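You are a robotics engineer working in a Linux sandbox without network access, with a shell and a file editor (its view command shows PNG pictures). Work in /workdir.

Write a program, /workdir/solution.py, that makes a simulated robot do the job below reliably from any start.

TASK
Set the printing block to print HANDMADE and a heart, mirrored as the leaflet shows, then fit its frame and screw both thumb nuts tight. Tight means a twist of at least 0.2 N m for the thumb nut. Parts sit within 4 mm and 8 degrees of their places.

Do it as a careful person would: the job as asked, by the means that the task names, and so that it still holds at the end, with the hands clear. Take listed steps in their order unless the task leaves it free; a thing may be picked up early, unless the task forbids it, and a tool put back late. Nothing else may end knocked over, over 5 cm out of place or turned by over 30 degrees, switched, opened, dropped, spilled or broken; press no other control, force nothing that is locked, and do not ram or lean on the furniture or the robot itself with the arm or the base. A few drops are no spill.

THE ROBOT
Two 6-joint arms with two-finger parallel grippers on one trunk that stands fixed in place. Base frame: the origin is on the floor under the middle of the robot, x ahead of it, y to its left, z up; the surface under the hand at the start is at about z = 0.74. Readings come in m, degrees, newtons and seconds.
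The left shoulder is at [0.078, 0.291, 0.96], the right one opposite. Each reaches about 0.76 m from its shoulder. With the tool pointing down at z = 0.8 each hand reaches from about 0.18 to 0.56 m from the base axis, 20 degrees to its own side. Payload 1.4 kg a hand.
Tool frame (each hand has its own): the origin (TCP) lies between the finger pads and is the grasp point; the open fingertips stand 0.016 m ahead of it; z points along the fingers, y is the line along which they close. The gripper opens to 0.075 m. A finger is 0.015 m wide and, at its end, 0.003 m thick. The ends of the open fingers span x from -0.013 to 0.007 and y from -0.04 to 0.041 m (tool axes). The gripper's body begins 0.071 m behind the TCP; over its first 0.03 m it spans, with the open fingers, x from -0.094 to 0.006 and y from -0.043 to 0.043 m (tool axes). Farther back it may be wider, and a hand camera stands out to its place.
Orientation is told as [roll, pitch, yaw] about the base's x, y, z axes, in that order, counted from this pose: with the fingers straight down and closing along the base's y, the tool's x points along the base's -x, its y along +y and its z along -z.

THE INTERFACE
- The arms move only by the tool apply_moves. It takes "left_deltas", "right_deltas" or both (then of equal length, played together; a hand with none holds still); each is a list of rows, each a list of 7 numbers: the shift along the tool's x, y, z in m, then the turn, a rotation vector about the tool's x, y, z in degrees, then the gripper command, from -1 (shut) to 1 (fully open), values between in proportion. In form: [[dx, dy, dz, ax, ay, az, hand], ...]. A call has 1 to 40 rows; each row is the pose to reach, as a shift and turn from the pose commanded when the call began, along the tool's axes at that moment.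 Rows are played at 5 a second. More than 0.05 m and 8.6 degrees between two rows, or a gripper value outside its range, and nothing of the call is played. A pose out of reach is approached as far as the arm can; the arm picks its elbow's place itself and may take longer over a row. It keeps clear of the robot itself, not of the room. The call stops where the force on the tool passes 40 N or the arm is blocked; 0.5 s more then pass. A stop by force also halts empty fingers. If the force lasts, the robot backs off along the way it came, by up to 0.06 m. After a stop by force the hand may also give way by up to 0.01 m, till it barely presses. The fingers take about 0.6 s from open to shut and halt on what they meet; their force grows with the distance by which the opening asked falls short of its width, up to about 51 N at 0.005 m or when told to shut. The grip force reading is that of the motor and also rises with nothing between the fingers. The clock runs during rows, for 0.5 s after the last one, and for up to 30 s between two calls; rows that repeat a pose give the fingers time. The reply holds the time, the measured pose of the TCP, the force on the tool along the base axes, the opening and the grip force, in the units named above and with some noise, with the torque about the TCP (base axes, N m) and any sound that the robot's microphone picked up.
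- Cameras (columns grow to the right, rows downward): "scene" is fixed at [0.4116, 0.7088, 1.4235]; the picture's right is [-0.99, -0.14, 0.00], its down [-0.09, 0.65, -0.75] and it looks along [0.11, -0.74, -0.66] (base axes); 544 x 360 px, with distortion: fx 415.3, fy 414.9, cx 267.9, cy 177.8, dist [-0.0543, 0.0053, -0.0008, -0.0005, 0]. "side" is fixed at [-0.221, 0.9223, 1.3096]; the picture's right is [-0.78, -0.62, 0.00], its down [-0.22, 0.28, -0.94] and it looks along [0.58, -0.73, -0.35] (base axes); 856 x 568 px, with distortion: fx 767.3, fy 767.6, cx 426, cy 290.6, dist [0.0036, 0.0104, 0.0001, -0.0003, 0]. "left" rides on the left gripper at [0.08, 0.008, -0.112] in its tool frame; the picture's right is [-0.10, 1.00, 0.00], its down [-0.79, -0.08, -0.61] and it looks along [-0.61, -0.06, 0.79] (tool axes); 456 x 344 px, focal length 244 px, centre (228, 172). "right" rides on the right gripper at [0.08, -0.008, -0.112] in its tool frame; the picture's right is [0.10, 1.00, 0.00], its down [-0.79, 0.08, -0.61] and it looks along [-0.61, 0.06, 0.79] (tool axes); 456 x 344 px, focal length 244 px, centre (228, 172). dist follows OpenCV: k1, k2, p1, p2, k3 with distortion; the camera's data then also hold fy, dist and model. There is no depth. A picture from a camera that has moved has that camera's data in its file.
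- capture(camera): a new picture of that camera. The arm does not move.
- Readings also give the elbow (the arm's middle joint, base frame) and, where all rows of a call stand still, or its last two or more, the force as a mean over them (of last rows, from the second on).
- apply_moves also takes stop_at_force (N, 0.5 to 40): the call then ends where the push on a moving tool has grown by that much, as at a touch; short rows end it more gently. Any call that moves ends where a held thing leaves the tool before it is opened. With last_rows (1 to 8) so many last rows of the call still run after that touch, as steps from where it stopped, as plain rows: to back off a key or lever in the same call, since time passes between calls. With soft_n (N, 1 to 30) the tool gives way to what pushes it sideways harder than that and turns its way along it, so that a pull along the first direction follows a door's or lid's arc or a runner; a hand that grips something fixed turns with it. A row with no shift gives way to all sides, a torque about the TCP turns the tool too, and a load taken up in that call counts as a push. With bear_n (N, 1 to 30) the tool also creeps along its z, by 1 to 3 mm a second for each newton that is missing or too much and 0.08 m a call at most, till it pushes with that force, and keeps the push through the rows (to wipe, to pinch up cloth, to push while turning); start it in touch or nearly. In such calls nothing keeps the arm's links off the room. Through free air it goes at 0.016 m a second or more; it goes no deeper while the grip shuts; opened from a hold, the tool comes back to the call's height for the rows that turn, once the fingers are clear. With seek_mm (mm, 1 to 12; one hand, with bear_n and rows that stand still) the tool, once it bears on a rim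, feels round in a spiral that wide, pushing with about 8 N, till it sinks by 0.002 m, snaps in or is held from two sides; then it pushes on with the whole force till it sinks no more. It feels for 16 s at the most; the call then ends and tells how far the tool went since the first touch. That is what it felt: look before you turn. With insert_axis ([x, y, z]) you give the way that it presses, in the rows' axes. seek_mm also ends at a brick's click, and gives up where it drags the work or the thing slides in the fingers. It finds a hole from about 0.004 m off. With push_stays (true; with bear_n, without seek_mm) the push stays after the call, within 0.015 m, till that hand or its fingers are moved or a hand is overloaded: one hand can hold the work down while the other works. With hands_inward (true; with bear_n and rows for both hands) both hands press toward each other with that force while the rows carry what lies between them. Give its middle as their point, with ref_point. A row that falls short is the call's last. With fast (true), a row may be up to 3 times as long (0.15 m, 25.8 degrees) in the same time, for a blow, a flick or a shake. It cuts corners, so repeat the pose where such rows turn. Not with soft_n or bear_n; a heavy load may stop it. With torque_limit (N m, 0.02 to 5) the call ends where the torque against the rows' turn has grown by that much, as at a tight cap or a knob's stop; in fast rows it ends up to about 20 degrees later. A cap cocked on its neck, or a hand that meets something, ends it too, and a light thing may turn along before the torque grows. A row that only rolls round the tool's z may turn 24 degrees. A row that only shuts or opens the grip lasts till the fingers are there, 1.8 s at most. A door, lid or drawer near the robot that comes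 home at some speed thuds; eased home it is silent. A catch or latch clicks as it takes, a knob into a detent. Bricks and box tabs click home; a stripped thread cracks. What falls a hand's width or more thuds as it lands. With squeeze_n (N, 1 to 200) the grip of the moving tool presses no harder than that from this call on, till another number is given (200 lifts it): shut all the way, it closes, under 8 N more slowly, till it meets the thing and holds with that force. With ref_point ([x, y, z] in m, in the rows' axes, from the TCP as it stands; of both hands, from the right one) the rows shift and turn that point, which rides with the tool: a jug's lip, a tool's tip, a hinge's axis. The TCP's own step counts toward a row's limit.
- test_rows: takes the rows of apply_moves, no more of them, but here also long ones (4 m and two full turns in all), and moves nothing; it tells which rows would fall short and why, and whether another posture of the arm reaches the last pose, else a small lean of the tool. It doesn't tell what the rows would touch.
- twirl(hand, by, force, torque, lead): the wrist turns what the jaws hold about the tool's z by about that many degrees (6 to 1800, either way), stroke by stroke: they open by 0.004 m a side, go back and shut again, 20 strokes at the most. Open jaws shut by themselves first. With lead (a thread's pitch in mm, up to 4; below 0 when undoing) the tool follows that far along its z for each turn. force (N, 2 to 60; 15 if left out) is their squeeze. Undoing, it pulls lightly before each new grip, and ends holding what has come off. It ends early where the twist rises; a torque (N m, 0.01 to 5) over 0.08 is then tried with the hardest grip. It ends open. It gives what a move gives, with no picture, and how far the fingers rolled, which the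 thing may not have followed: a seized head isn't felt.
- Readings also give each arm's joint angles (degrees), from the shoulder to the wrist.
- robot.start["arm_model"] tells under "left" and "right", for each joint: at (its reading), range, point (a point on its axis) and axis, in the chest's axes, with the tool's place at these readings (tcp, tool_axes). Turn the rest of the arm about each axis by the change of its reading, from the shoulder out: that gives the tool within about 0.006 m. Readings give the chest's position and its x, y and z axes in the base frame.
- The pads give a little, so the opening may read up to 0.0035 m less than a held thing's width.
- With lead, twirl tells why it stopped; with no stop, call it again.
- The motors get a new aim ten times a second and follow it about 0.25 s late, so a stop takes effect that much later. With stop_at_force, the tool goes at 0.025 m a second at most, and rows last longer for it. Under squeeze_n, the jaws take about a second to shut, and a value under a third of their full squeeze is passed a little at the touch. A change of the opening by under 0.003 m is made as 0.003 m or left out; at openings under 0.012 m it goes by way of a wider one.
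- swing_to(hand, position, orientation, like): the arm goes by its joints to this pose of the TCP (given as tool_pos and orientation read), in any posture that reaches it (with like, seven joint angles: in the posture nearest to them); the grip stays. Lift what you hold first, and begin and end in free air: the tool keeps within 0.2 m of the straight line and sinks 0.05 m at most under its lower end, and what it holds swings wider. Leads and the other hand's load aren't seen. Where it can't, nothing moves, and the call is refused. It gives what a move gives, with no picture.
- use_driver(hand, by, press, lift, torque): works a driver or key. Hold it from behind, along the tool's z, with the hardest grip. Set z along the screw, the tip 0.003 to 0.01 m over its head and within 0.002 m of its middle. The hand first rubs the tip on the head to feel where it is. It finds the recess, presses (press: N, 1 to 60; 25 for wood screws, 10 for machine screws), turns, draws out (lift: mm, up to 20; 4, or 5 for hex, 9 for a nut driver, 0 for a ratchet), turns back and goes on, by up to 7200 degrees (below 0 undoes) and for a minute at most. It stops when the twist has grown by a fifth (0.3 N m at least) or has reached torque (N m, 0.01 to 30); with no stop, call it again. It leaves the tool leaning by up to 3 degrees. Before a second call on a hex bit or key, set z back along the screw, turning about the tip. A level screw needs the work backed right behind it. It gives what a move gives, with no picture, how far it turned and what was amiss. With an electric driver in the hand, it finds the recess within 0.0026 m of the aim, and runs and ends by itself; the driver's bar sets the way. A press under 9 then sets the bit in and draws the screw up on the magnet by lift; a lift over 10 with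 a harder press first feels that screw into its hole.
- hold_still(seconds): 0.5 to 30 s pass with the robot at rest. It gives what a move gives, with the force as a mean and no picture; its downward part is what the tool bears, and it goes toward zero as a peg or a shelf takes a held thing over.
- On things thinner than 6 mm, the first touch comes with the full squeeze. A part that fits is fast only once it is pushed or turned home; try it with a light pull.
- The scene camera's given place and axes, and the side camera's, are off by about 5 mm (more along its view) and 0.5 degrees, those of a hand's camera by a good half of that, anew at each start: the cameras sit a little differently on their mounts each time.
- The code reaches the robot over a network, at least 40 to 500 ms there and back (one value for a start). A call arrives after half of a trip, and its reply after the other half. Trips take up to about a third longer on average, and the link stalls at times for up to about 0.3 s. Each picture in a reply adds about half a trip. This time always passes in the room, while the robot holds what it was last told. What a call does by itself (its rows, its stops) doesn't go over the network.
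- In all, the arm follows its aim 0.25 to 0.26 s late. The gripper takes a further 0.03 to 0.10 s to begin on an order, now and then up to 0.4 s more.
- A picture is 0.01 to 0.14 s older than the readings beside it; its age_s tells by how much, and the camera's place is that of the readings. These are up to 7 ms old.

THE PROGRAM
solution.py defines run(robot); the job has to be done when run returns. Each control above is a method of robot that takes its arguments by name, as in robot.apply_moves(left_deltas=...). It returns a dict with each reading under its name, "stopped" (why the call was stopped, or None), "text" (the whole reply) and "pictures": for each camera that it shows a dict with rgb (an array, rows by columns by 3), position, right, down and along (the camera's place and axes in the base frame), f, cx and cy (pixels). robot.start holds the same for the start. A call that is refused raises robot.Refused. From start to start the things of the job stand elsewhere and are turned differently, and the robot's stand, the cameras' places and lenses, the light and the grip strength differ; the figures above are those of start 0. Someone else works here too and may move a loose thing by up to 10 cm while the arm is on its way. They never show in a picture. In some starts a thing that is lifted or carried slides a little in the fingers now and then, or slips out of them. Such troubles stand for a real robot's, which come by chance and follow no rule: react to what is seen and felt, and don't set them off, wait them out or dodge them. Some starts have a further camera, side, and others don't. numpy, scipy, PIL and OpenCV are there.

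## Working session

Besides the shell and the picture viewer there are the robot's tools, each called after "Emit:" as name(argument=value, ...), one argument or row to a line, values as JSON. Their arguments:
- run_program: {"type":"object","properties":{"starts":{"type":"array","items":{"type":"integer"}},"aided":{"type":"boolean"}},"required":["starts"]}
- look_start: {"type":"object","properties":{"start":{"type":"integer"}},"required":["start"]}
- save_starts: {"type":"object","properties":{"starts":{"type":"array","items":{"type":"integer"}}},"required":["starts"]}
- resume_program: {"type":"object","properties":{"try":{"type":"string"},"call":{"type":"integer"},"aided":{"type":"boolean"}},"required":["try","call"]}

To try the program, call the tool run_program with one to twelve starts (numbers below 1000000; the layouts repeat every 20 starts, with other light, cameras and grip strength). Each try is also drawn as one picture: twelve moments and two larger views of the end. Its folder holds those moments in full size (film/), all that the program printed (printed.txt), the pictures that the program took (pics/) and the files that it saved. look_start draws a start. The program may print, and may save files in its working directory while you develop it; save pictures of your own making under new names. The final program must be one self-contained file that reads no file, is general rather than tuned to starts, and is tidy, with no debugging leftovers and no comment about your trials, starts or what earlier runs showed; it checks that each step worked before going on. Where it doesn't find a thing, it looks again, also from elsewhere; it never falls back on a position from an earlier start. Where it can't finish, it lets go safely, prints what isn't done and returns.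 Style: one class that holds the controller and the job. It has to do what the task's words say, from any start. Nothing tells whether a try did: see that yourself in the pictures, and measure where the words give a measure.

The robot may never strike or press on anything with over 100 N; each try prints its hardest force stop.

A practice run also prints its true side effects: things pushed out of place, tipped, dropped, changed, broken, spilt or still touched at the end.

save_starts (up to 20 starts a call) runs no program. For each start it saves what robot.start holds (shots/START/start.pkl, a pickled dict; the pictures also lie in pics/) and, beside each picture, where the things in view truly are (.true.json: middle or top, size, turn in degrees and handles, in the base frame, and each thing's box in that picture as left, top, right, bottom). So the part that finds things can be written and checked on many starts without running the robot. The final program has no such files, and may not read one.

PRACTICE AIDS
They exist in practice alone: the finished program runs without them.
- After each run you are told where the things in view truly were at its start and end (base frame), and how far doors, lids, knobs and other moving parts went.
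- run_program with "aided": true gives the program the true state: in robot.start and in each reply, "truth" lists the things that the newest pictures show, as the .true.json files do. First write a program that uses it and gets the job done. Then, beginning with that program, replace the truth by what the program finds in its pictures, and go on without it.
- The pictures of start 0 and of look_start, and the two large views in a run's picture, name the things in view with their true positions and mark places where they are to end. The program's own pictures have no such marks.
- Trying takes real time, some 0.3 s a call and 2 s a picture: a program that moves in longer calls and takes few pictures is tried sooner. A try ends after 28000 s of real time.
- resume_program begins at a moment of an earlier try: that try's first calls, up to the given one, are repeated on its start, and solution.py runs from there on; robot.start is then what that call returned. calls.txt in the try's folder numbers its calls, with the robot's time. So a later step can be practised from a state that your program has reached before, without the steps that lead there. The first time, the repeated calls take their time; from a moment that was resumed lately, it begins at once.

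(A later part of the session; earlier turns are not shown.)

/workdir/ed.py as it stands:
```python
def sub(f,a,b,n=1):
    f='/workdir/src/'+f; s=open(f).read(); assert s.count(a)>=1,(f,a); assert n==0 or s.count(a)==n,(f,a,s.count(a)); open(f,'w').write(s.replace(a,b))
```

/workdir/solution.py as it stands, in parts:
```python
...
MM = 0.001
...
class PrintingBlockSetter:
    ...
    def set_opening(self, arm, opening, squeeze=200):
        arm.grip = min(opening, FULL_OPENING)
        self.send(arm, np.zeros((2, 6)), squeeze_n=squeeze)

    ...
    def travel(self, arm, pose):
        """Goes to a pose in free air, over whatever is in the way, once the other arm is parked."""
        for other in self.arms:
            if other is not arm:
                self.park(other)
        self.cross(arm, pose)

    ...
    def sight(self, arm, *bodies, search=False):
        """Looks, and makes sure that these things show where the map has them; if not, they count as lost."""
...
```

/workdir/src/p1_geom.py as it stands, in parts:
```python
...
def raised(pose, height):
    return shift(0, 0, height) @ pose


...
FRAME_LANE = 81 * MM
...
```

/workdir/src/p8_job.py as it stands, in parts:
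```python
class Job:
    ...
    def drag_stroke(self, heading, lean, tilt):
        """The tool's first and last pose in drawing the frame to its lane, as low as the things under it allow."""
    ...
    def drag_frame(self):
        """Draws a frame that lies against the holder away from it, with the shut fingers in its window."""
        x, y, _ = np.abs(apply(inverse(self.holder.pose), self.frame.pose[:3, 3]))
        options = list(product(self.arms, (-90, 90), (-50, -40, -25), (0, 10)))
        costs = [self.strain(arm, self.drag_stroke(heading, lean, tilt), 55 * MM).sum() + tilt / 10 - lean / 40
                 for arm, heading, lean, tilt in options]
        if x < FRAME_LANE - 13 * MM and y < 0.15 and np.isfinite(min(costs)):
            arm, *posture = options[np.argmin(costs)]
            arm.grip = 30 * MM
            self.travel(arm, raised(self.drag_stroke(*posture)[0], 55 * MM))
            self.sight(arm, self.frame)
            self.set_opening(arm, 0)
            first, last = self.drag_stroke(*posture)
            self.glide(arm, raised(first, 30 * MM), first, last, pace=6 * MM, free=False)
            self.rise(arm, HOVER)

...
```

```bash
cd /workdir && python3 - <<'E'
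from ed import sub
sub('src/p8_job.py','''        if x < FRAME_LANE - 13 * MM and y < 0.15 and np.isfinite(min(costs)):
            arm, *posture = options[np.argmin(costs)]
            arm.grip = 30 * MM
            self.travel(arm, raised(self.drag_stroke(*posture)[0], 55 * MM))
            self.sight(arm, self.frame)
            self.set_opening(arm, 0)
''','''        if x > FRAME_LANE - 13 * MM or y > 0.15 or np.isinf(min(costs)):
            return
        arm, *posture = options[np.argmin(costs)]
        arm.grip = 30 * MM
        self.travel(arm, raised(self.drag_stroke(*posture)[0], 55 * MM))
        self.sight(arm, self.frame)
        if self.frame.agreement > 0.6:
            self.set_opening(arm, 0)
''')
E
python3 build.py; grep -n -B4 "^class " solution.py; awk 'length>120{print FILENAME": "FNR}' solution.py; python3 -m pyflakes solution.py 2>&1 | head; python3 -m pycodestyle --max-line-length=120 solution.py 2>&1 | head; tail -5 src/p1_geom.py
```

```text
123-                      [8 * MM] * 3, [0.5 * DEG] * 3, [1 * MM] * 3, [0.3 * DEG] * 3, [0.9 * MM] * 3, [0.25 * DEG] * 3]
124-FADING = np.array([15, 15, 25, 30, 30, 60]) * DEG
125-
126-
127:class Trouble(Exception):
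128-    """A step did not go as planned."""
129-
130-
131:class Record:
--
332-FRAME_LANE = 81 * MM
333-SURELY_TIGHT, WELL_TIGHT = 0.28, 0.36
334-PLACES = [shift(0, (k - 4) * 16 * MM, SLOT_FLOOR) for k in range(len(TYPE))]
335-
336:class PrintingBlockSetter:
python3.13: No module named pyflakes
python3.13: No module named pycodestyle
BLOCK_WIDTH, NUT_WIDTH, THREAD_PITCH = 15.6 * MM, 24.5 * MM, 1 * MM
FRAME_LANE = 81 * MM
SURELY_TIGHT, WELL_TIGHT = 0.28, 0.36
PLACES = [shift(0, (k - 4) * 16 * MM, SLOT_FLOOR) for k in range(len(TYPE))]
Traceback (most recent call last):
  File "<stdin>", line 2, in <module>
  File "/workdir/ed.py", line 2, in sub
    f='/workdir/src/'+f; s=open(f).read(); assert s.count(a)>=1,(f,a); assert n==0 or s.count(a)==n,(f,a,s.count(a)); open(f,'w').write(s.replace(a,b))
                           ~~~~^^^
FileNotFoundError: [Errno 2] No such file or directory: '/workdir/src/src/p8_job.py'
```

```bash
cd /workdir && cat src/p1_geom.py
```

```text
# Materials and how they look beside the board: log brightness, log(red / green), log(green / blue).
TABLE, BOARD, WALNUT, BEECH, PAD, METAL, BRASS, STEEL, FINGER, HOLE, CRADLE, NAVY, RED, GLEAM = range(14)
LOOKS = np.array([[0.55, 0.10, -0.09], [0.0, 0.0, 0.0], [-0.55, 0.45, 0.14], [-0.2, 0.32, 0.32], [0.5, 0.13, -0.02],
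                  [0.55, 0.10, -0.09], [-0.15, 0.31, 0.68], [0.25, 0.12, -0.08], [-0.65, 0.11, -0.08],
                  [-1.3, 0.15, 0.1], [-0.85, 0.0, 0.0], [-0.8, 0.05, -0.45], [-0.2, 1.3, -0.1],
                  [0.6, 0.09, 0.5]])
LOOK_WIDTHS = np.array([0.4, 0.06, 0.08])
MAIN_MATERIAL = {"board": BOARD, "holder": WALNUT, "frame": METAL, "block": BEECH, "nut": BRASS}
CRADLE_TOP, SLOT_FLOOR, HOLDER_TOP, FRAME_TOP = 12 * MM, 12 * MM, 24 * MM, 30 * MM
THREAD_TOP, STUD_TOP, PAD_TOP = 36 * MM, 39 * MM, 46 * MM
STUDS = np.array([[0, 110, 0], [0, -110, 0]]) * MM
ALSO_SHOWS = {BOARD: [CRADLE], CRADLE: [BOARD], PAD: [TABLE, NAVY, RED], METAL: [PAD], TABLE: [PAD, FINGER],
              BRASS: [GLEAM]}

# The raised type as seen from above with its top up: strokes in mm, to the right and up.
GLYPHS = {"H": [[(-4.1, -7), (-4.1, 7)], [(4.1, -7), (4.1, 7)], [(-4, 0), (4, 0)]],
          "A": [[(-4.8, -7), (0, 6.7), (4.8, -7)], [(-3, -2.4), (3, -2.4)]],
          "N": [[(-4, 6.7), (-4, -6.7), (4, 6.7), (4, -6.7)]],
          "D": [[(4, 6.2), (0, 6.2), (-3.3, 4), (-4.4, 0), (-3.3, -4), (0, -6.2), (4, -6.2), (4, 6.2)]],
          "M": [[(-5, -7), (-5, 6.7), (0, -2), (5, 6.7), (5, -7)]],
          "E": [[(-4.4, 6.2), (3.7, 6.2), (3.7, -6.2), (-4.4, -6.2)], [(3.7, 0), (-3, 0)]],
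          "K": [[(4, 7), (4, -7)], [(-4, 6.3), (2, 0.5), (-4, -6.5)]],
          "L": [[(4, 7), (4, -6.2), (-4.4, -6.2)]],
          "T": [[(-5.3, 6.2), (5.3, 6.2)], [(0, 6.2), (0, -7)]],
          "heart": [[(0, -5.2), (-5.2, 1.6), (-4.6, 4), (-2.6, 4.7), (0, 3.6),
                     (2.6, 4.7), (4.6, 4), (5.2, 1.6), (0, -5.2)]]}
SAME_UPSIDE_DOWN = "H", "N"


def shift(x=0.0, y=0.0, z=0.0):
    pose = np.eye(4)
    pose[:3, 3] = x, y, z
    return pose


def turn(x=0.0, y=0.0, z=0.0):
    pose = np.eye(4)
    pose[:3, :3] = cv2.Rodrigues(np.array([x, y, z], float))[0]
    return pose


def inverse(pose):
    result = np.eye(4)
    result[:3, :3] = pose[:3, :3].T
    result[:3, 3] = -pose[:3, :3].T @ pose[:3, 3]
    return result


def moved(pose, step):
    """The pose shifted, and turned about its own origin, by six numbers in the parent's axes."""
    result = turn(*step[3:]) @ pose
    result[:3, 3] = pose[:3, 3] + step[:3]
    return result


def step_to(pose, goal):
    """The six numbers that move one pose to another."""
    return np.r_[goal[:3, 3] - pose[:3, 3], Rotation.from_matrix(goal[:3, :3] @ pose[:3, :3].T).as_rotvec()]


def apply(pose, points):
    return np.asarray(points) @ pose[:3, :3].T + pose[:3, 3]


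def raised(pose, height):
    return shift(0, 0, height) @ pose


def tilt_of(pose):
    return np.arccos(np.clip(pose[..., 2, 2], -1, 1))


def eased(count):
    """So many shares of a way, up to 1, that begin and end gently."""
    shares = np.linspace(0, 1, count + 1)[1:]
    return shares * shares * (3 - 2 * shares)


def yaw_of(pose):
    return np.arctan2(pose[1, 0] - pose[0, 1], pose[0, 0] + pose[1, 1])


def spread(x, y, z, roll, pitch, yaw):
    """A covariance from spreads in mm and degrees."""
    return np.diag(np.square([x * MM, y * MM, z * MM, roll * DEG, pitch * DEG, yaw * DEG]) + 1e-12)


def grid(*axes):
    return np.stack(np.meshgrid(*axes), -1).reshape(-1, len(axes))


DOWN = turn(0, np.pi, 0)
BOARD_HEIGHT, BOARD_THICKNESS, FULL_OPENING = 0.748, 0.008, 0.075
LEAST_BEND, GIVE_PER_NEWTON = 19 * DEG, 0.19 * MM
FRICTION = np.array([0.06, 0.32, 0.12, 0.45, 0.55, 0.5]) * DEG
BACKLASH = np.array([0.125, 0.065, 0, 0, 0.025, 0.03]) * DEG
HAND_WEIGHT_AT = np.array([-0.04, 0, -0.11, 1])

# An arm's errors: joint offsets, joint flex per N m, its base, its camera's mount, and play that changes as it moves.
OFFSETS, FLEX, BASE, MOUNT, PLAY = (slice(k, k + 6) for k in range(0, 30, 6))
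ERROR_SPREADS = np.r_[np.array([1, 1.5, 1.5, 2.5, 2, 2]) * DEG, np.array([0.1, 0.3, 0.5, 1.5, 2, 1]) * DEG,
                      [8 * MM] * 3, [0.5 * DEG] * 3, [1 * MM] * 3, [0.3 * DEG] * 3, [0.9 * MM] * 3, [0.25 * DEG] * 3]
FADING = np.array([15, 15, 25, 30, 30, 60]) * DEG


class Trouble(Exception):
    """A step did not go as planned."""


class Record:
    """A bundle of named values."""

    def __init__(self, **values):
        self.__dict__.update(values)


def box(x0, x1, y0, y1, z0, z1):
    return grid([x0, x1], [y0, y1], [z0, z1]).astype(float)


def slab(half_x, half_y, z0, z1):
    return box(-half_x, half_x, -half_y, half_y, z0, z1)


def ring(x, y, radius, z, count=16):
    angles = np.arange(count) * 2 * np.pi / count
    return np.c_[x + radius * np.cos(angles), y + radius * np.sin(angles), np.full(count, z)]


def drum(x, y, radius, z0, z1):
    return np.vstack([ring(x, y, radius, z0), ring(x, y, radius, z1)])


def corners(half_x, half_y, z):
    return np.array([[-half_x, -half_y, z], [half_x, -half_y, z], [half_x, half_y, z], [-half_x, half_y, z]], float)


def loop(points):
    return list(zip(points, np.roll(points, -1, axis=0)))


def oblong(half_x, half_y, z):
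    return loop(corners(half_x, half_y, z))


def circle(x, y, radius, z, count=16):
    return loop(ring(x, y, radius / np.cos(np.pi / count), z, count))


def posts(half_x, half_y, z0, z1):
    return list(zip(corners(half_x, half_y, z0), corners(half_x, half_y, z1)))


def walls(outer_x, outer_y, inner_x, inner_y, z0, z1):
    return [box(-outer_x, -inner_x, -outer_y, outer_y, z0, z1), box(inner_x, outer_x, -outer_y, outer_y, z0, z1),
            box(-outer_x, outer_x, -outer_y, -inner_y, z0, z1), box(-outer_x, outer_x, inner_y, outer_y, z0, z1)]


def make_shape(solids, edges=(), piece=8.0):
    """A rigid shape from convex solids (corners in mm, material) and the edges that show on it."""
    parts, faces = [], {}
    for points, material in solids:
        planes = np.unique(ConvexHull(points * MM).equations.round(7), axis=0)
        flat = len(planes) == 6 and material not in (PAD, FINGER)
        keys = [(material, *plane.round(5)) if flat else material for plane in planes]
        parts.append(Record(planes=planes, material=material, corners=points * MM,
                            faces=np.array([faces.setdefault(key, len(faces)) for key in keys])))
    pieces = []
    for start, end in edges:
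        cuts = np.linspace(start, end, max(1, round(np.linalg.norm(end - start) / piece)) + 1)
        pieces += zip(cuts[:-1], cuts[1:])
    points = np.vstack([part.corners for part in parts])
    low, high = points.min(0), points.max(0)
    return Record(parts=parts, pieces=np.array(pieces).reshape(-1, 2, 3) * MM, corners=points,
                  middle=(low + high) / 2, radius=np.linalg.norm(high - low) / 2)


def make_shapes():
    """The parts of the kit (mm). A block that stands in the slot has the shape "type", which shows no edges."""
    board, holder, slot, frame, window = (148.8, 319.2), (29.85, 128), (12.6, 73), (21.85, 126), (9.8, 73.6)
    foot, shank, pad, ends = (12, 7.75), (8.9, 7.75), (8.6, 7.55), STUDS[:, 1] / MM
    block = [(slab(*foot, 0.6, 12), BEECH), (slab(10, 6, 0, 0.6), BEECH), (slab(*shank, 12, 31.7), BEECH),
             (slab(*pad, 31.7, 33.8), PAD), (slab(7, 5.5, 33.8, 36), PAD)]
    return {
        "board": make_shape([(slab(*board, -0.01, 0), BOARD)], oblong(*board, 0), 20),
        "cradle": make_shape([(box(-32, 32, y - 5, y + 5, 0, 11.9), CRADLE) for y in (-70, 70)]),
        "holder": make_shape(
            [(solid, WALNUT) for solid in walls(*holder, *slot, 0, 24) + [slab(*holder, 0, 11.8)]]
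            + [(drum(0, y, 3, 24, 39), STEEL) for y in ends],
            oblong(*holder, 24) + oblong(*holder, 0) + posts(*holder, 0, 24)
            + oblong(*slot, 24) + oblong(*slot, 11.8), 8.3),
        "block": make_shape(block, oblong(*foot, 0.6) + oblong(*foot, 12) + posts(*foot, 0.6, 12)
                            + posts(*shank, 12, 31.7) + oblong(*pad, 31.7) + oblong(*pad, 33.8), 5.7),
        "type": make_shape(block),
        "frame": make_shape(
            [(solid, METAL) for solid in walls(*frame, *window, 0, 5.6)]
            + [(drum(0, y, 3.6, 4.6, 5.61), HOLE) for y in ends],
            oblong(*frame, 5.6) + oblong(*frame, 0) + oblong(*window, 5.6)
            + [edge for y in ends for edge in circle(0, y, 3.6, 5.6, 8)], 8.3),
        "nut": make_shape(
            [(drum(0, 0, 12.5, 4, 11.8), BRASS), (drum(0, 0, 7, 0, 4), BRASS), (drum(0, 0, 3.4, -0.01, 11.81), HOLE)],
            circle(0, 0, 12.5, 11.8) + circle(0, 0, 12.5, 4))}


SHAPES = make_shapes()

# A finger in slices along the tool's z (mm): z, front x, back x, thickness at the front and at the back.
FINGER_SLICES = np.array([[16, 5.7, 1, 2.3, 2], [13, 6, -5.5, 2.6, 2], [8, 6, -10, 3.3, 2], [3, 6, -13, 4.0, 2],
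                          [-9, 6, -24.5, 6.2, 3], [-20.5, 6, -35, 9.6, 5], [-49.6, 6, -62, 21.7, 16],
                          [-69, 6, -80, 25, 22]])
HAND_BOXES = (-94, 8, -64, 64, -107, -57), (88, 108, -18, 18, -135, -112), (-85, 0, -45, 45, -220, -107)


@lru_cache(maxsize=None)
def hand_shape(opening_mm, outlined=False):
    """The fingers at this opening, the palm and the camera, in the tool frame."""
    solids = [(box(*sides), FINGER) for sides in HAND_BOXES]
    edges = []
    for side in (-1, 1):
        slices = [np.array([[front, 0, z], [front, thick, z], [back, thin, z], [back, 0, z]]) * [1, side, 1]
                  + [0, side * opening_mm / 2, 0] for z, front, back, thick, thin in FINGER_SLICES]
        solids += [(np.vstack(pair), FINGER) for pair in zip(slices[:-1], slices[1:])]
        edges += [(a[k], b[k]) for a, b in zip(slices[:5], slices[1:6]) for k in (1, 3)]
    return make_shape(solids, edges if outlined else (), 4.0)


@lru_cache(maxsize=None)
def glyph_image(letter):
    """The letter's ink over the pad, at 2 pixels a mm."""
    image = np.zeros((128, 112), np.float32)
    strokes = [np.round(np.array(stroke) * [8, -8] + [55.5, 63.5]).astype(np.int32) for stroke in GLYPHS[letter]]
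    cv2.polylines(image, strokes, False, 1.0, 18)
    if letter == "heart":
        cv2.fillPoly(image, strokes, 1.0)
    return cv2.GaussianBlur(cv2.resize(image, (28, 32), interpolation=cv2.INTER_AREA), (0, 0), 1.0)


@lru_cache(maxsize=None)
def skin(shape):
    """Points all over a shape, for telling how near it comes to others."""
    points = []
    for part in shape.parts:
        for start, end in combinations(part.corners, 2):
            points.append(np.linspace(start, end, int(np.linalg.norm(end - start) / (6 * MM)) + 2))
    points = np.vstack([shape.corners] + points)
    return points[np.unique((points / (3 * MM)).round(), axis=0, return_index=True)[1]]


def hand_pose(point, heading, lean, tilt=0.0, tool_point=(0, 0, 0)):
    """The tool's pose with its tool_point at this point (mm). Its heading, its lean about the line
    along which the fingers close, and its tilt about the y axis are in degrees."""
    return (shift(*np.multiply(point, MM)) @ turn(0, -tilt * DEG, 0) @ turn(0, 0, heading * DEG) @ DOWN
            @ turn(0, lean * DEG, 0) @ shift(*np.multiply(tool_point, -MM)))


def finger_margin(grip):
    """How far the fingers stay from the side of a block that faces the row set before it."""
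    points = apply(grip, skin(hand_shape(18)))
    return points[points[:, 2] < 35 * MM, 1].min() + 7.8 * MM


def above_floor(grip, opening_mm, gap):
    """The grip, raised until the hand stays this far above the plane on which the part stands."""
    return raised(grip, max(0, gap - apply(grip, hand_shape(opening_mm).corners)[:, 2].min()))


def make_grips():
    """The ways to hold each kind of part. An arm can put it in its place with those whose fitting cost is finite."""
    grips = {"block": [], "frame": [], "nut": []}

    def add(kind, pose, width, cost, fitting):
        grips[kind].append(Record(pose=pose, width=width * MM, cost=cost, fitting=np.broadcast_to(fitting, 2)))

    for heading, lean, back in product((0, 90, 180, -90), range(-130, 111, 15), (0, 6)):
        pose = hand_pose((0, 0, 28), heading, lean, 0, (-1.5, 0, 8 + back))
        add("block", pose, 18 if heading % 180 else 15.6, 0.1 + back / 20, np.inf)
    for heading, lean in (-90, -40), (-90, -25), (90, -25), (90, -10):
        pose = hand_pose((0, 0, 17.5), heading, lean, 0, FINGERTIP)
        add("block", shift(0, 3.5 * MM - finger_margin(pose)) @ pose, 18, 0.0, 0.3 * (heading > 0))
    for heading, lean, tilt, depth, aside in product((90, -90), (-40, -25, -5, 15), range(-16, 17, 2),
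                                                     (0, 2, 3.5, 5, 7), (0, 20, 40)):
        low = abs(22 * np.sin(abs(tilt) * DEG) - 2.8) + depth
        point = low * np.sin(tilt * DEG), -aside * np.sign(heading), 2.8 - low * np.cos(tilt * DEG)
        pose = hand_pose(point, heading, lean, tilt, FINGERTIP)
        if depth or abs(tilt) < 3:
            cost = abs(tilt) / 15 + (7 - depth) / 5 + aside / 50
            add("frame", pose if depth else above_floor(pose, 58, 1 * MM), 44, cost,
                np.where((heading == np.array([-90, 90])) & (lean < -20), (lean + 40) / 50, np.inf))
    for heading, lean in product(range(0, 360, 30), range(-135, 136, 15)):
        pose = hand_pose((0, 0, 6), heading, lean, 0, (0, 0, 13.5))
        fitting = 0.0 if lean in (0, -15, -30) else np.inf
        add("nut", above_floor(pose, 25, 2.5 * MM) if abs(lean) < 35 else pose, 24.5, 0.0, fitting)
    return grips


FINGERTIP, WEDGE = (5.5, 0, 16), np.array([0.37, 0, 0.93])
FINGER_ROOM, HOVER, TRAVEL_HEIGHT = 7 * MM, 35 * MM, 70 * MM
VIEW_LEANS, SLANTED = (20, 10, 0, -10, -20, -35), (-10, -20, -35)
APPROACHES = {"block": shift(0, 9 * MM, 22 * MM) @ turn(0, -15 * DEG, 0)}
GRIPS = make_grips()
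SQUEEZE = {"block": 30, "frame": 45, "nut": 20}
SLIDES = {"block": spread(4, 0.5, 4, 1, 8, 1), "frame": spread(3, 0.5, 3, 0.5, 3, 0.5),
          "nut": spread(2.5, 0.5, 1.5, 0.5, 0.5, 0)}
UPRIGHT = (np.eye(4),)
RESTS = {"holder": UPRIGHT, "frame": UPRIGHT + (turn(0, 35 * DEG, 0), turn(0, 48 * DEG, 0)),
         "block": UPRIGHT + (turn(90 * DEG, 0, 0), turn(0, 98 * DEG, 0)), "nut": UPRIGHT + (turn(90 * DEG, 0, 0),)}

# The type from the robot's right to its left, tops away from the robot, and the places in the holder.
TYPE = "H", "A", "N", "D", "M", "A", "D", "E", "heart"
BLOCK_WIDTH, NUT_WIDTH, THREAD_PITCH = 15.6 * MM, 24.5 * MM, 1 * MM
FRAME_LANE = 81 * MM
SURELY_TIGHT, WELL_TIGHT = 0.28, 0.36
PLACES = [shift(0, (k - 4) * 16 * MM, SLOT_FLOOR) for k in range(len(TYPE))]
```

```bash
cd /workdir && cat src/p2_vision.py src/p4_arms.py
```

```text
class Vision:
    def __init__(self, robot):
        self.robot, self.bodies = robot, []
        self.row_checked = self.frame_pressed = self.result_checked = False
        self.twists = {"left": 0.0, "right": 0.0}
        self.arms = [self.make_arm(name) for name in ("left", "right")]

    # ------------------------------------------------------------------ fitting the model to a picture

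    @staticmethod
    def make_body(kind, pose, covariance=None, parent=None, shape=None):
        return Record(kind=kind, shape=shape or SHAPES.get(kind), pose=pose, covariance=covariance, parent=parent,
                      letter=None, sureness=0.0, lost=False, agreement=0.0, shown=0, tried=[])

    @staticmethod
    def chain(body):
        """A body and all that it rides on."""
        while body is not None:
            yield body
            body = body.parent

    def place_of(self, body):
        """A body's pose in the world."""
        pose = np.eye(4)
        for link in self.chain(body):
            pose = link.pose @ pose
        return pose

    def rides_on(self, body, other):
        return other in self.chain(body)

    @staticmethod
    def make_view(picture, carrier, mount):
        """A picture without lens distortion, from a camera that sits on this carrier."""
        rgb, f = np.asarray(picture["rgb"], np.float32), picture["f"]
        middle = np.array([picture["cx"], picture["cy"]]) - 0.5
        if picture.get("dist") is not None:
            lens, plain = (np.array([[f, 0, middle[0]], [0, fy, middle[1]], [0, 0, 1]]) for fy in (picture["fy"], f))
            rgb = cv2.undistort(rgb, lens, np.asarray(picture["dist"], float), None, plain)
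        return Record(rgb=rgb, f=f, middle=middle, carrier=carrier, mount=mount, size=np.array(rgb.shape[1::-1]),
                      scores=None, fitted=False)

    @staticmethod
    def features(rgb):
        logs = np.log(np.maximum(rgb, 0) + 8)
        return np.stack([logs.mean(-1), logs[..., 0] - logs[..., 1], logs[..., 1] - logs[..., 2]], -1)

    @staticmethod
    def project(view, local):
        """Pixels of points that are given in the camera's frame."""
        return view.f * local[..., :2] / np.maximum(local[..., 2:], 1e-4) + view.middle

    @staticmethod
    def rays(view, pixels):
        return np.concatenate([(pixels - view.middle) / view.f, np.ones_like(pixels[..., :1])], -1)

    def in_camera(self, view, body=None):
        return inverse(view.carrier.pose @ view.mount) @ self.place_of(body)

    def cast(self, view, bodies, pixels):
        """What the model shows at these pixels: body index (-1: none), face, material and depth."""
        rays = self.rays(view, pixels.reshape(-1, 2))
        index, face = np.full(len(rays), -1), np.zeros(len(rays), int)
        material, depth = np.full(len(rays), TABLE), np.full(len(rays), np.inf)
        for number, body in enumerate(bodies):
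            pose = self.in_camera(view, body)
            origin = inverse(pose)[:3, 3]
            for part in body.shape.parts:
                cone = apply(pose, part.corners)
                near = np.arange(len(rays))
                if cone[:, 2].min() > 0.005:
                    flat = cone[:, :2] / cone[:, 2:]
                    low, high = flat.min(0), flat.max(0)
                    near = np.flatnonzero((rays[:, 0] >= low[0]) & (rays[:, 0] <= high[0])
                                          & (rays[:, 1] >= low[1]) & (rays[:, 1] <= high[1]))
                if not len(near):
                    continue
                slope = rays[near] @ (pose[:3, :3] @ part.planes[:, :3].T)
                slope[np.abs(slope) < 1e-12] = 1e-12
                reach = -(part.planes[:, :3] @ origin + part.planes[:, 3]) / slope
                entries = np.where(slope < 0, reach, -np.inf)
                entry, which = entries.max(1), entries.argmax(1)
                hit = (entry <= np.where(slope > 0, reach, np.inf).min(1)) & (entry > 0) & (entry < depth[near])
                rows = near[hit]
                index[rows], face[rows] = number, part.faces[which[hit]]
                material[rows], depth[rows] = part.material, entry[hit]
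        return [a.reshape(pixels.shape[:-1]) for a in (index, face, material, depth)]

    def visible_edges(self, view, bodies, count=None, clear=2.2):
        """The edge pieces of the first so many bodies that the model shows with plain faces on both sides."""
        owner = np.concatenate([np.full(len(b.shape.pieces), n) for n, b in enumerate(bodies[:count])])
        own = np.concatenate([b.shape.pieces for b in bodies[:count]])
        local = np.concatenate([apply(self.in_camera(view, b), b.shape.pieces) for b in bodies[:count]])
        ends = self.project(view, local)
        length = np.linalg.norm(ends[:, 1] - ends[:, 0], axis=1)
        keep = (local[..., 2].min(1) > 0.02) & (length > 1.5) & np.all((ends > 4) & (ends < view.size - 5), axis=(1, 2))
        owner, own, local, ends, length = (a[keep] for a in (owner, own, local, ends, length))
        middle, along = self.project(view, local.mean(1)), ends[:, 1] - ends[:, 0]
        normal = np.c_[-along[:, 1], along[:, 0]] / length[:, None]
        probes = (middle[:, None, None] + np.array([-0.3, 0.3])[:, None, None] * along[:, None, None]
                  + np.array([-clear, -0.7, 0.7, clear])[:, None] * normal[:, None, None])
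        index, face, material, depth = self.cast(view, bodies, probes)
        name = index * 100 + face
        keep = np.all(name[..., :2] == name[:, :1, :1], axis=(1, 2))
        keep &= np.all(name[..., 2:] == name[:, :1, 2:3], axis=(1, 2))
        keep &= name[:, 0, 1] != name[:, 0, 2]
        gap = depth[:, :, 1:3].mean(1) - local[..., 2].mean(1)[:, None]
        keep &= np.any((index[:, 0, 1:3] == owner[:, None]) & (np.abs(gap) < 0.006), axis=1) & (gap.min(1) > -0.006)
        wide = middle[:, None] + 4 * np.array([[1, 0], [-1, 0], [0, 1], [0, -1]])
        by_finger = np.any(self.cast(view, [b for b in bodies if b.kind == "hand"], wide)[0] >= 0, axis=1)
        in_hand = np.array([self.rides_on(b, view.carrier) for b in bodies])[owner]
        keep &= ~by_finger | in_hand & np.all(material[:, 0] != FINGER, axis=1)
        return Record(owner=owner[keep], axis=np.abs(own[:, 1] - own[:, 0]).argmax(1)[keep], point=own.mean(1)[keep],
                      middle=middle[keep], along=along[keep], normal=normal[keep], length=length[keep],
                      sides=material[keep, 0, 1:3])

    def find_edges(self, view, edges, radius):
        """Searches across each piece for its step in colour; adds the offset found and its spread."""
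        across = np.arange(-radius - 3, radius + 3.01, 0.5)
        spots = (edges.middle[:, None, None] + across[:, None, None] * edges.normal[:, None, None]
                 + np.linspace(-0.4, 0.4, 5)[:, None] * edges.along[:, None, None]).astype(np.float32)
        flat = spots.reshape(len(spots), -1, 2)
        profile = cv2.remap(view.rgb, flat[..., 0], flat[..., 1], cv2.INTER_CUBIC, borderMode=cv2.BORDER_REPLICATE)
        profile = profile.reshape(*spots.shape[:3], 3).mean(2)
        slope = gaussian_filter1d(self.features(profile), 1.5, axis=1, order=1) * 2
        weights = np.array([0.35, 1.0, 0.8])
        wanted = (LOOKS[edges.sides[:, 1]] - LOOKS[edges.sides[:, 0]]) * weights
        contrast = np.linalg.norm(wanted, axis=1)
        score = np.einsum("nmc,nc->nm", slope * weights, wanted) / np.maximum(contrast, 1e-6)[:, None]
        plain = contrast < 1e-6
        score[plain] = 0.35 * np.abs(slope[plain, :, 0])
        peak = (score >= np.roll(score, 1, 1)) & (score > np.roll(score, -1, 1)) & (np.abs(across) <= radius)
        nearness = np.exp(-0.7 * (across / radius) ** 2)
        best = np.argmax(np.where(peak, score * nearness, -1), axis=1).clip(6, len(across) - 7)
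        rows = np.arange(len(best))
        strength = np.where(peak[rows, best], score[rows, best], 0)
        light = np.maximum(profile, 0) ** GAMMA
        step = light[rows, best + 4] - light[rows, best - 4]
        step = step / (np.linalg.norm(step, axis=1, keepdims=True) + 1e-6)
        rise = np.einsum("nmc,nc->nm", gaussian_filter1d(light, 1.2, axis=1, order=1), step)
        near = best[:, None] + np.arange(-3, 4)
        top = near[rows, np.argmax(rise[rows[:, None], near], axis=1)]
        before, at, after = (rise[rows, top + k] for k in (-1, 0, 1))
        height = np.linalg.norm(profile[rows, best + 4] - profile[rows, best - 4], axis=1) + 1e-6
        curvature = np.minimum(before - 2 * at + after, -1e-6)
        edges.offset = across[top] + 0.25 * np.clip((before - after) / curvature, -1, 1)
        edges.found = (strength > np.where(plain, 0.02, 0.12 * contrast)) & (at >= np.maximum(before, after))
        edges.found &= height > 8
        edges.spread = np.sqrt((0.2 ** 2 + (8 / height) ** 2) * np.maximum(1, 8 / edges.length))

    def edge_slopes(self, view, bodies, edges, free):
        """Where the edges lie in the picture, and how they shift with the six numbers of each free body."""
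        slots = {id(body): slice(6 * k, 6 * k + 6) for k, body in enumerate(free)}
        rows, pixels = np.zeros((len(edges.owner), 6 * len(free))), np.zeros((len(edges.owner), 2))
        camera = view.carrier.pose @ view.mount
        for number in np.unique(edges.owner):
            mine, body = edges.owner == number, bodies[number]
            point = apply(self.place_of(body), edges.point[mine])
            local, way = apply(inverse(camera), point), edges.normal[mine]
            pixels[mine] = self.project(view, local)
            pull = (np.c_[way, -np.sum(way * local[:, :2], 1) / local[:, 2]] * view.f / local[:, 2:]) @ camera[:3, :3].T
            for link, sign in [(link, 1) for link in self.chain(body)] + [(view.carrier, -1)]:
                if id(link) in slots:
                    axes, lever = self.place_of(link.parent)[:3, :3], point - self.place_of(link)[:3, 3]
                    rows[mine, slots[id(link)]] += sign * np.c_[pull @ axes, np.cross(lever, pull) @ axes]
        return pixels, rows

    def fit(self, view, bodies, free, radii, count=None):
        """Fits the free bodies to the picture's edges. Returns the edges and the new covariance of each free body."""
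        prior = block_diag(*[np.linalg.inv(body.covariance) for body in free])
        starts, state, normal = [body.pose for body in free], np.zeros(len(prior)), prior
        for radius in radii:
            edges = self.visible_edges(view, bodies, count)
            edges.good = np.zeros(len(edges.owner), bool)
            if not len(edges.owner):
                break
            self.find_edges(view, edges, radius)
            seen = edges.middle + edges.offset[:, None] * edges.normal
            pixels, rows = self.edge_slopes(view, bodies, edges, free)
            offsets, before = np.sum((seen - pixels) * edges.normal, 1), state
            for tolerance in (radius / 2, radius / 3, radius / 5, radius / 8):
                misfit = offsets - rows @ (state - before)
                scale = np.hypot(tolerance, 1.5 * edges.spread)
                weight = edges.found / (edges.spread ** 2 + (tolerance / 2) ** 2) / (1 + (misfit / scale) ** 2) ** 2 / 3
                normal = rows.T @ (rows * weight[:, None]) + prior
                state = state + np.linalg.solve(normal, rows.T @ (weight * misfit) - prior @ state)
            edges.misfit, edges.weight, edges.rows = offsets - rows @ (state - before), weight, rows
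            edges.good = edges.found & (np.abs(edges.misfit) < 0.8)
            for body, start, step in zip(free, starts, state.reshape(-1, 6)):
                body.pose = moved(start, step)
        covariance = np.linalg.inv(normal)
        return edges, [covariance[k:k + 6, k:k + 6] for k in range(0, len(prior), 6)]

class Arms:
    # ------------------------------------------------------------------ the arms and their errors

    @staticmethod
    def world_pose(axes, position):
        pose = shift(*(np.asarray(position) - [0, 0, BOARD_HEIGHT]))
        pose[:3, :3] = Rotation.from_matrix(axes).as_matrix()
        return pose

    def camera_pose(self, picture):
        return self.world_pose(np.c_[picture["right"], picture["down"], picture["along"]], picture["position"])

    def tool_pose(self, reply, name):
        axes = Rotation.from_euler("xyz", reply[name + "_orientation"], degrees=True).as_matrix()
        return self.world_pose(axes @ DOWN[:3, :3], reply[name + "_tool_pos"])

    def make_arm(self, name):
        """The arm as a chain of six joints, whose angles are counted from the stretched, upright pose."""
        start = self.robot.start
        model = start["arm_model"][name]
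        used = np.any(model["axis"], axis=1)
        chest = np.asarray(start["chest position"])
        points, axes = np.array(model["point"])[used] + chest - [0, 0, BOARD_HEIGHT], np.array(model["axis"])[used]
        tool = self.world_pose(np.array(model["tool_axes"]).T, np.array(model["tcp"]) + chest)
        wrist = points[5] + axes[5] * ((points[4] - points[5]) @ axes[5])
        radial = np.cross(axes[1], [0, 0, 1])
        radial *= np.sign(radial @ (wrist - points[0]))
        across = np.cross([0, 0, 1], radial)
        signs = np.sign(np.sum(axes * [[0, 0, 1], across, across, across, radial, -tool[:3, 2]], axis=1))
        axes = axes * signs[:, None]
        flat = (points - points[0]) @ (1j * radial + [0, 0, 1])
        pitch = np.arctan2(-axes[4, 2], axes[4] @ radial)
        drop = ((wrist - points[0]) @ (1j * radial + [0, 0, 1]) - flat[3]) / np.exp(1j * pitch)
        arm = Record(name=name, side=1 if name == "left" else -1, held=None, calibration=0.4, parked=False)
        arm.links = np.array([points[0], [flat[1].imag, 0, flat[1].real], [0, 0, abs(flat[2] - flat[1])],
                              [0, 0, abs(flat[3] - flat[2])], [drop.imag, 0, drop.real], [0, 0, 0]])
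        arm.flange = DOWN @ shift(*-apply(inverse(tool), wrist))
        ranges = (np.array(model["range"])[used] - np.array(model["at"])[used, None]) * DEG * signs[:, None]
        arm.limits = np.sort(ranges, axis=1) + self.solve(arm, tool)[:, None]
        arm.limits[2, 0] = max(arm.limits[2, 0], LEAST_BEND)
        read = self.tool_pose(start, name)
        arm.mount = inverse(read) @ self.camera_pose(start["pictures"][name])
        arm.errors, arm.error_covariance = np.zeros(len(ERROR_SPREADS)), np.diag(ERROR_SPREADS ** 2)
        arm.joints = arm.aim = arm.command = arm.seen_at = self.solve(arm, read)
        arm.drag, arm.opening, arm.grip = np.zeros(6), start[name + "_opening"], FULL_OPENING
        arm.park = hand_pose((280, 400 * arm.side, 160), 0, 0)
        arm.hand = self.make_body("hand", read, shape=hand_shape(round(arm.opening / MM)))
        return arm

    @staticmethod
    def forward(arm, joints):
        """The tool's pose for these joint angles, and each joint's axis and place."""
        pose, axes, points = np.broadcast_to(np.eye(4), joints.shape[:-1] + (4, 4)), [], []
        for link, axis, angle in zip(arm.links, (2, 1, 1, 1, 0, 2), np.moveaxis(joints, -1, 0)):
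            step, a, b = np.array(np.broadcast_to(shift(*link), pose.shape)), (axis + 1) % 3, (axis + 2) % 3
            step[..., a, a] = step[..., b, b] = np.cos(angle)
            step[..., a, b], step[..., b, a] = -np.sin(angle), np.sin(angle)
            pose = pose @ step
            axes.append(pose[..., :3, axis])
            points.append(pose[..., :3, 3])
        return pose @ arm.flange, np.stack(axes, -2), np.stack(points, -2)

    @staticmethod
    def solve(arm, poses):
        """The joint angles for these tool poses; the elbow's bend comes out negative beyond the arm's reach."""
        poses = poses @ inverse(arm.flange)
        wrist, up, ahead = poses[..., :3, 3] - arm.links[0], poses[..., :3, 2], poses[..., :3, 0]
        azimuth = np.arctan2(wrist[..., 1], wrist[..., 0])
        cos, sin = np.cos(azimuth), np.sin(azimuth)
        pitch = np.arctan2(up[..., 0] * cos + up[..., 1] * sin, up[..., 2])
        tilt = np.arcsin(np.clip(up[..., 0] * sin - up[..., 1] * cos, -1, 1))
        hinge = np.stack([cos * np.cos(pitch), sin * np.cos(pitch), -np.sin(pitch)], -1)
        roll = np.arctan2(np.sum(np.cross(hinge, ahead) * up, -1), np.sum(hinge * ahead, -1))
        flat = arm.links @ [1j, 0, 1]
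        span = wrist[..., 2] + 1j * np.hypot(wrist[..., 0], wrist[..., 1]) - flat[1] - flat[4] * np.exp(1j * pitch)
        upper, fore = flat[2].real, flat[3].real
        cosine = (np.abs(span) ** 2 - upper ** 2 - fore ** 2) / (2 * upper * fore)
        bend = np.arccos(np.clip(cosine, -1, 1)) - np.maximum(cosine - 1, 0)
        shoulder = np.angle(span / (upper + fore * np.exp(1j * bend)))
        return np.stack([azimuth, shoulder, bend, pitch - shoulder - bend, tilt, roll], -1)

    @staticmethod
    def room(arm, joints):
        """How far these joint angles stay from the nearest limit."""
        return np.minimum(joints - arm.limits[:, 0], arm.limits[:, 1] - joints).min(-1)

    def joint_errors(self, arm, joints):
        """By how much the joints truly differ from their readings, and the weight's torque that bends them."""
        pose, axes, points = self.forward(arm, joints)
        levers = (pose @ HAND_WEIGHT_AT)[..., None, :3] - points
        torques = np.sum(axes * np.cross(levers, [0, 0, -10.0]), -1)
        return arm.errors[OFFSETS] + arm.errors[FLEX] * torques, torques

    def end_errors(self, arm, joints):
        """The error at the arm's base, and at its tool; what was last seen of the latter fades with the distance."""
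        nearness = np.exp(-np.linalg.norm((joints - arm.seen_at) / FADING, axis=-1).min())
        at_tool = arm.errors[MOUNT] + nearness * arm.errors[PLAY]
        return moved(np.eye(4), arm.errors[BASE]), moved(np.eye(4), at_tool), nearness

    def true_pose(self, arm, joints):
        base, tool, _ = self.end_errors(arm, joints)
        return base @ self.forward(arm, joints + self.joint_errors(arm, joints)[0])[0] @ tool

    def joints_for(self, arm, poses):
        """The joint readings at which the tool truly has these poses."""
        joints = arm.aim
        for _ in range(2):
            base, tool, _ = self.end_errors(arm, joints)
            joints = self.solve(arm, inverse(base) @ poses @ inverse(tool))
            joints = joints - self.joint_errors(arm, joints)[0]
        return joints

    def predict_hand(self, arm):
        """Sets the hand's pose and covariance from the readings. Returns how the pose shifts with the errors."""
        keep = np.ones(len(arm.errors))
        keep[PLAY] = self.end_errors(arm, arm.joints)[2]
        arm.errors, arm.seen_at = arm.errors * keep, arm.joints
        keep[PLAY] *= 0.8
        growth = np.diag((1 - keep ** 2 + 1e-4) * ERROR_SPREADS ** 2)
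        arm.error_covariance = arm.error_covariance * np.outer(keep, keep) + growth
        pose = arm.hand.pose = self.true_pose(arm, arm.joints)
        offsets, torques = self.joint_errors(arm, arm.joints)
        _, axes, points = self.forward(arm, arm.joints + offsets)
        by_joint = np.c_[np.cross(axes, pose[:3, 3] - points), axes].T
        by_base, by_tool = np.eye(6), block_diag(pose[:3, :3], pose[:3, :3])
        by_base[:3, 3:] = np.cross(np.eye(3), pose[:3, 3]).T
        slopes = np.c_[by_joint, by_joint * torques, by_base, by_tool, by_tool]
        arm.hand.covariance = slopes @ arm.error_covariance @ slopes.T
        return slopes

    @staticmethod
    def learn_errors(arm, slopes, step, before, after):
        """Updates the arm's errors from the step by which a picture moved the hand's pose."""
        gain = arm.error_covariance @ slopes.T @ np.linalg.inv(before)
        arm.errors = arm.errors + gain @ step
        arm.error_covariance = arm.error_covariance - gain @ (before - after) @ gain.T

    # ------------------------------------------------------------------ moving

    def take_readings(self, reply):
        self.reply = reply
        for arm in self.arms:
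            arm.joints = self.solve(arm, self.tool_pose(reply, arm.name)) - BACKLASH * arm.drag
            arm.opening = reply[arm.name + "_opening"]
            arm.hand.pose, arm.hand.shape = self.true_pose(arm, arm.joints), hand_shape(max(0, round(arm.opening / MM)))

    def send(self, arm, steps, **options):
        """One call of rows. Raises Trouble if it is cut short or the held part is gone."""
        grip = float(2 * arm.grip / FULL_OPENING - 1)
        rows = [[*map(float, step[:3]), *map(float, step[3:] / DEG), grip] for step in steps]
        self.take_readings(self.robot.apply_moves(**{arm.name + "_deltas": rows}, **options))
        fell_short = "out of reach" in self.reply["text"]
        if self.reply["stopped"] or fell_short:
            arm.command = arm.aim = arm.joints
        if arm.held and arm.opening < arm.held.width - 5 * MM:
            self.lose(self.detach(arm))
            raise Trouble(f"the {arm.name} hand lost its part")
        if self.reply["stopped"] and not {"torque_limit", "stop_at_force"} & set(options):
            raise Trouble(f"the {arm.name} arm stopped: {self.reply['stopped']}")
        if fell_short:
            raise Trouble(f"the {arm.name} arm fell short of a pose")

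    def play(self, arm, path, free=True, **options):
        """Plays a list of joint angles, leading each joint by its friction and backlash.
        In free air, the miss at the end corrects later moves."""
        path = list(path) + [path[-1]]
        for first in range(0, len(path), 40):
            origin, commands = self.forward(arm, arm.command)[0], []
            for joints in path[first:first + 40]:
                arm.drag = np.clip(arm.drag + (joints - arm.aim) / (0.05 * DEG), -1, 1)
                arm.aim, arm.command = joints, joints + (FRICTION + BACKLASH) * arm.drag
                commands.append(arm.command)
            poses = inverse(origin) @ self.forward(arm, np.array(commands))[0]
            self.send(arm, [step_to(np.eye(4), pose) for pose in poses], **options)
            if self.reply["stopped"]:
                break
        if free:
            arm.command = arm.command + 0.5 * np.clip(arm.joints - arm.aim, -DEG, DEG)

    def glide(self, arm, *goals, pace=20 * MM, free=True, **options):
        """Moves straight through these true poses."""
        path, start = [], self.true_pose(arm, arm.aim)
        for goal in goals:
            step = step_to(start, goal)
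            count = int(1.5 * max(np.linalg.norm(step[:3]) / pace, np.linalg.norm(step[3:]) / (250 * DEG * pace))) + 1
            path += [self.joints_for(arm, moved(start, share * step)) for share in eased(count)]
            start = goal
        if self.room(arm, np.array(path)).min() < min(DEG, self.room(arm, arm.aim) - 0.5 * DEG):
            raise Trouble("a pose is out of reach")
        self.play(arm, path, free, **options)

    def settle(self, arm, goal, tolerance=1.3 * MM):
        """Comes down to a pose in free air, and again while the readings say that it was missed."""
        for _ in range(3):
            above = [raised(goal, 4 * MM)] if self.true_pose(arm, arm.aim)[2, 3] < goal[2, 3] + 4 * MM else []
            self.glide(arm, *above, goal, pace=12 * MM)
            if np.linalg.norm(step_to(arm.hand.pose, goal)[:3]) < tolerance:
                return

    def rise(self, arm, height):
        """Lifts the hand straight up, or by the shoulder where that is out of reach."""
        goal = raised(self.true_pose(arm, arm.aim), height)
        if self.room(arm, self.joints_for(arm, goal)) > 2 * DEG:
            return self.glide(arm, goal, pace=12 * MM)
        shares = eased(int(height / (8 * MM)) + 2)
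        return self.play(arm, [arm.aim - [0, share * height / 0.5, 0, 0, 0, 0] for share in shares])

    def set_opening(self, arm, opening, squeeze=200):
        arm.grip = min(opening, FULL_OPENING)
        self.send(arm, np.zeros((2, 6)), squeeze_n=squeeze)
```

```bash
cd /workdir && python3 - <<'E'
from ed import sub
sub('p8_job.py','''        if x < FRAME_LANE - 13 * MM and y < 0.15 and np.isfinite(min(costs)):
            arm, *posture = options[np.argmin(costs)]
            arm.grip = 30 * MM
            self.travel(arm, raised(self.drag_stroke(*posture)[0], 55 * MM))
            self.sight(arm, self.frame)
            self.set_opening(arm, 0)
''','''        if x > FRAME_LANE - 13 * MM or y > 0.15 or np.isinf(min(costs)):
            return
        arm, *posture = options[np.argmin(costs)]
        arm.grip = 30 * MM
        self.travel(arm, raised(self.drag_stroke(*posture)[0], 55 * MM))
        self.sight(arm, self.frame)
        if self.frame.agreement > 0.6:
            self.set_opening(arm, 0)
''')
E
echo >> src/p1_geom.py
python3 build.py; grep -n -B4 "^class P" solution.py; awk 'length>120{print FILENAME": "FNR}' solution.py; python3 -c "import ast;ast.parse(open('solution.py').read())"; grep -n -A22 "def drag_frame" solution.py; cp -r src src_v10; cp solution.py solution_v10_tidy.py; tail -5 solution.py
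```

```text
333-SURELY_TIGHT, WELL_TIGHT = 0.28, 0.36
334-PLACES = [shift(0, (k - 4) * 16 * MM, SLOT_FLOOR) for k in range(len(TYPE))]
335-
336-
337:class PrintingBlockSetter:
1652:    def drag_frame(self):
1653-        """Draws a frame that lies against the holder away from it, with the shut fingers in its window."""
1654-        x, y, _ = np.abs(apply(inverse(self.holder.pose), self.frame.pose[:3, 3]))
1655-        options = list(product(self.arms, (-90, 90), (-50, -40, -25), (0, 10)))
1656-        costs = [self.strain(arm, self.drag_stroke(heading, lean, tilt), 55 * MM).sum() + tilt / 10 - lean / 40
1657-                 for arm, heading, lean, tilt in options]
1658-        if x > FRAME_LANE - 13 * MM or y > 0.15 or np.isinf(min(costs)):
1659-            return
1660-        arm, *posture = options[np.argmin(costs)]
1661-        arm.grip = 30 * MM
1662-        self.travel(arm, raised(self.drag_stroke(*posture)[0], 55 * MM))
1663-        self.sight(arm, self.frame)
1664-        if self.frame.agreement > 0.6:
1665-            self.set_opening(arm, 0)
1666-            first, last = self.drag_stroke(*posture)
1667-            self.glide(arm, raised(first, 30 * MM), first, last, pace=6 * MM, free=False)
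1668-            self.rise(arm, HOVER)
1669-
1670-    def press_frame(self):
1671-        """Presses both ends of the frame down; if they are not felt at their seats, the frame counts as loose again."""
1672-        for _ in range(2):
1673-            heights = [self.press_end(arm) for arm in self.arms]
1674-            if np.abs(heights).max() < 3 * MM:
              "The printing block is set. Twist on the nuts: {left:.2f} and {right:.2f} N m.".format(**self.twists))


def run(robot):
    PrintingBlockSetter(robot).run()
```

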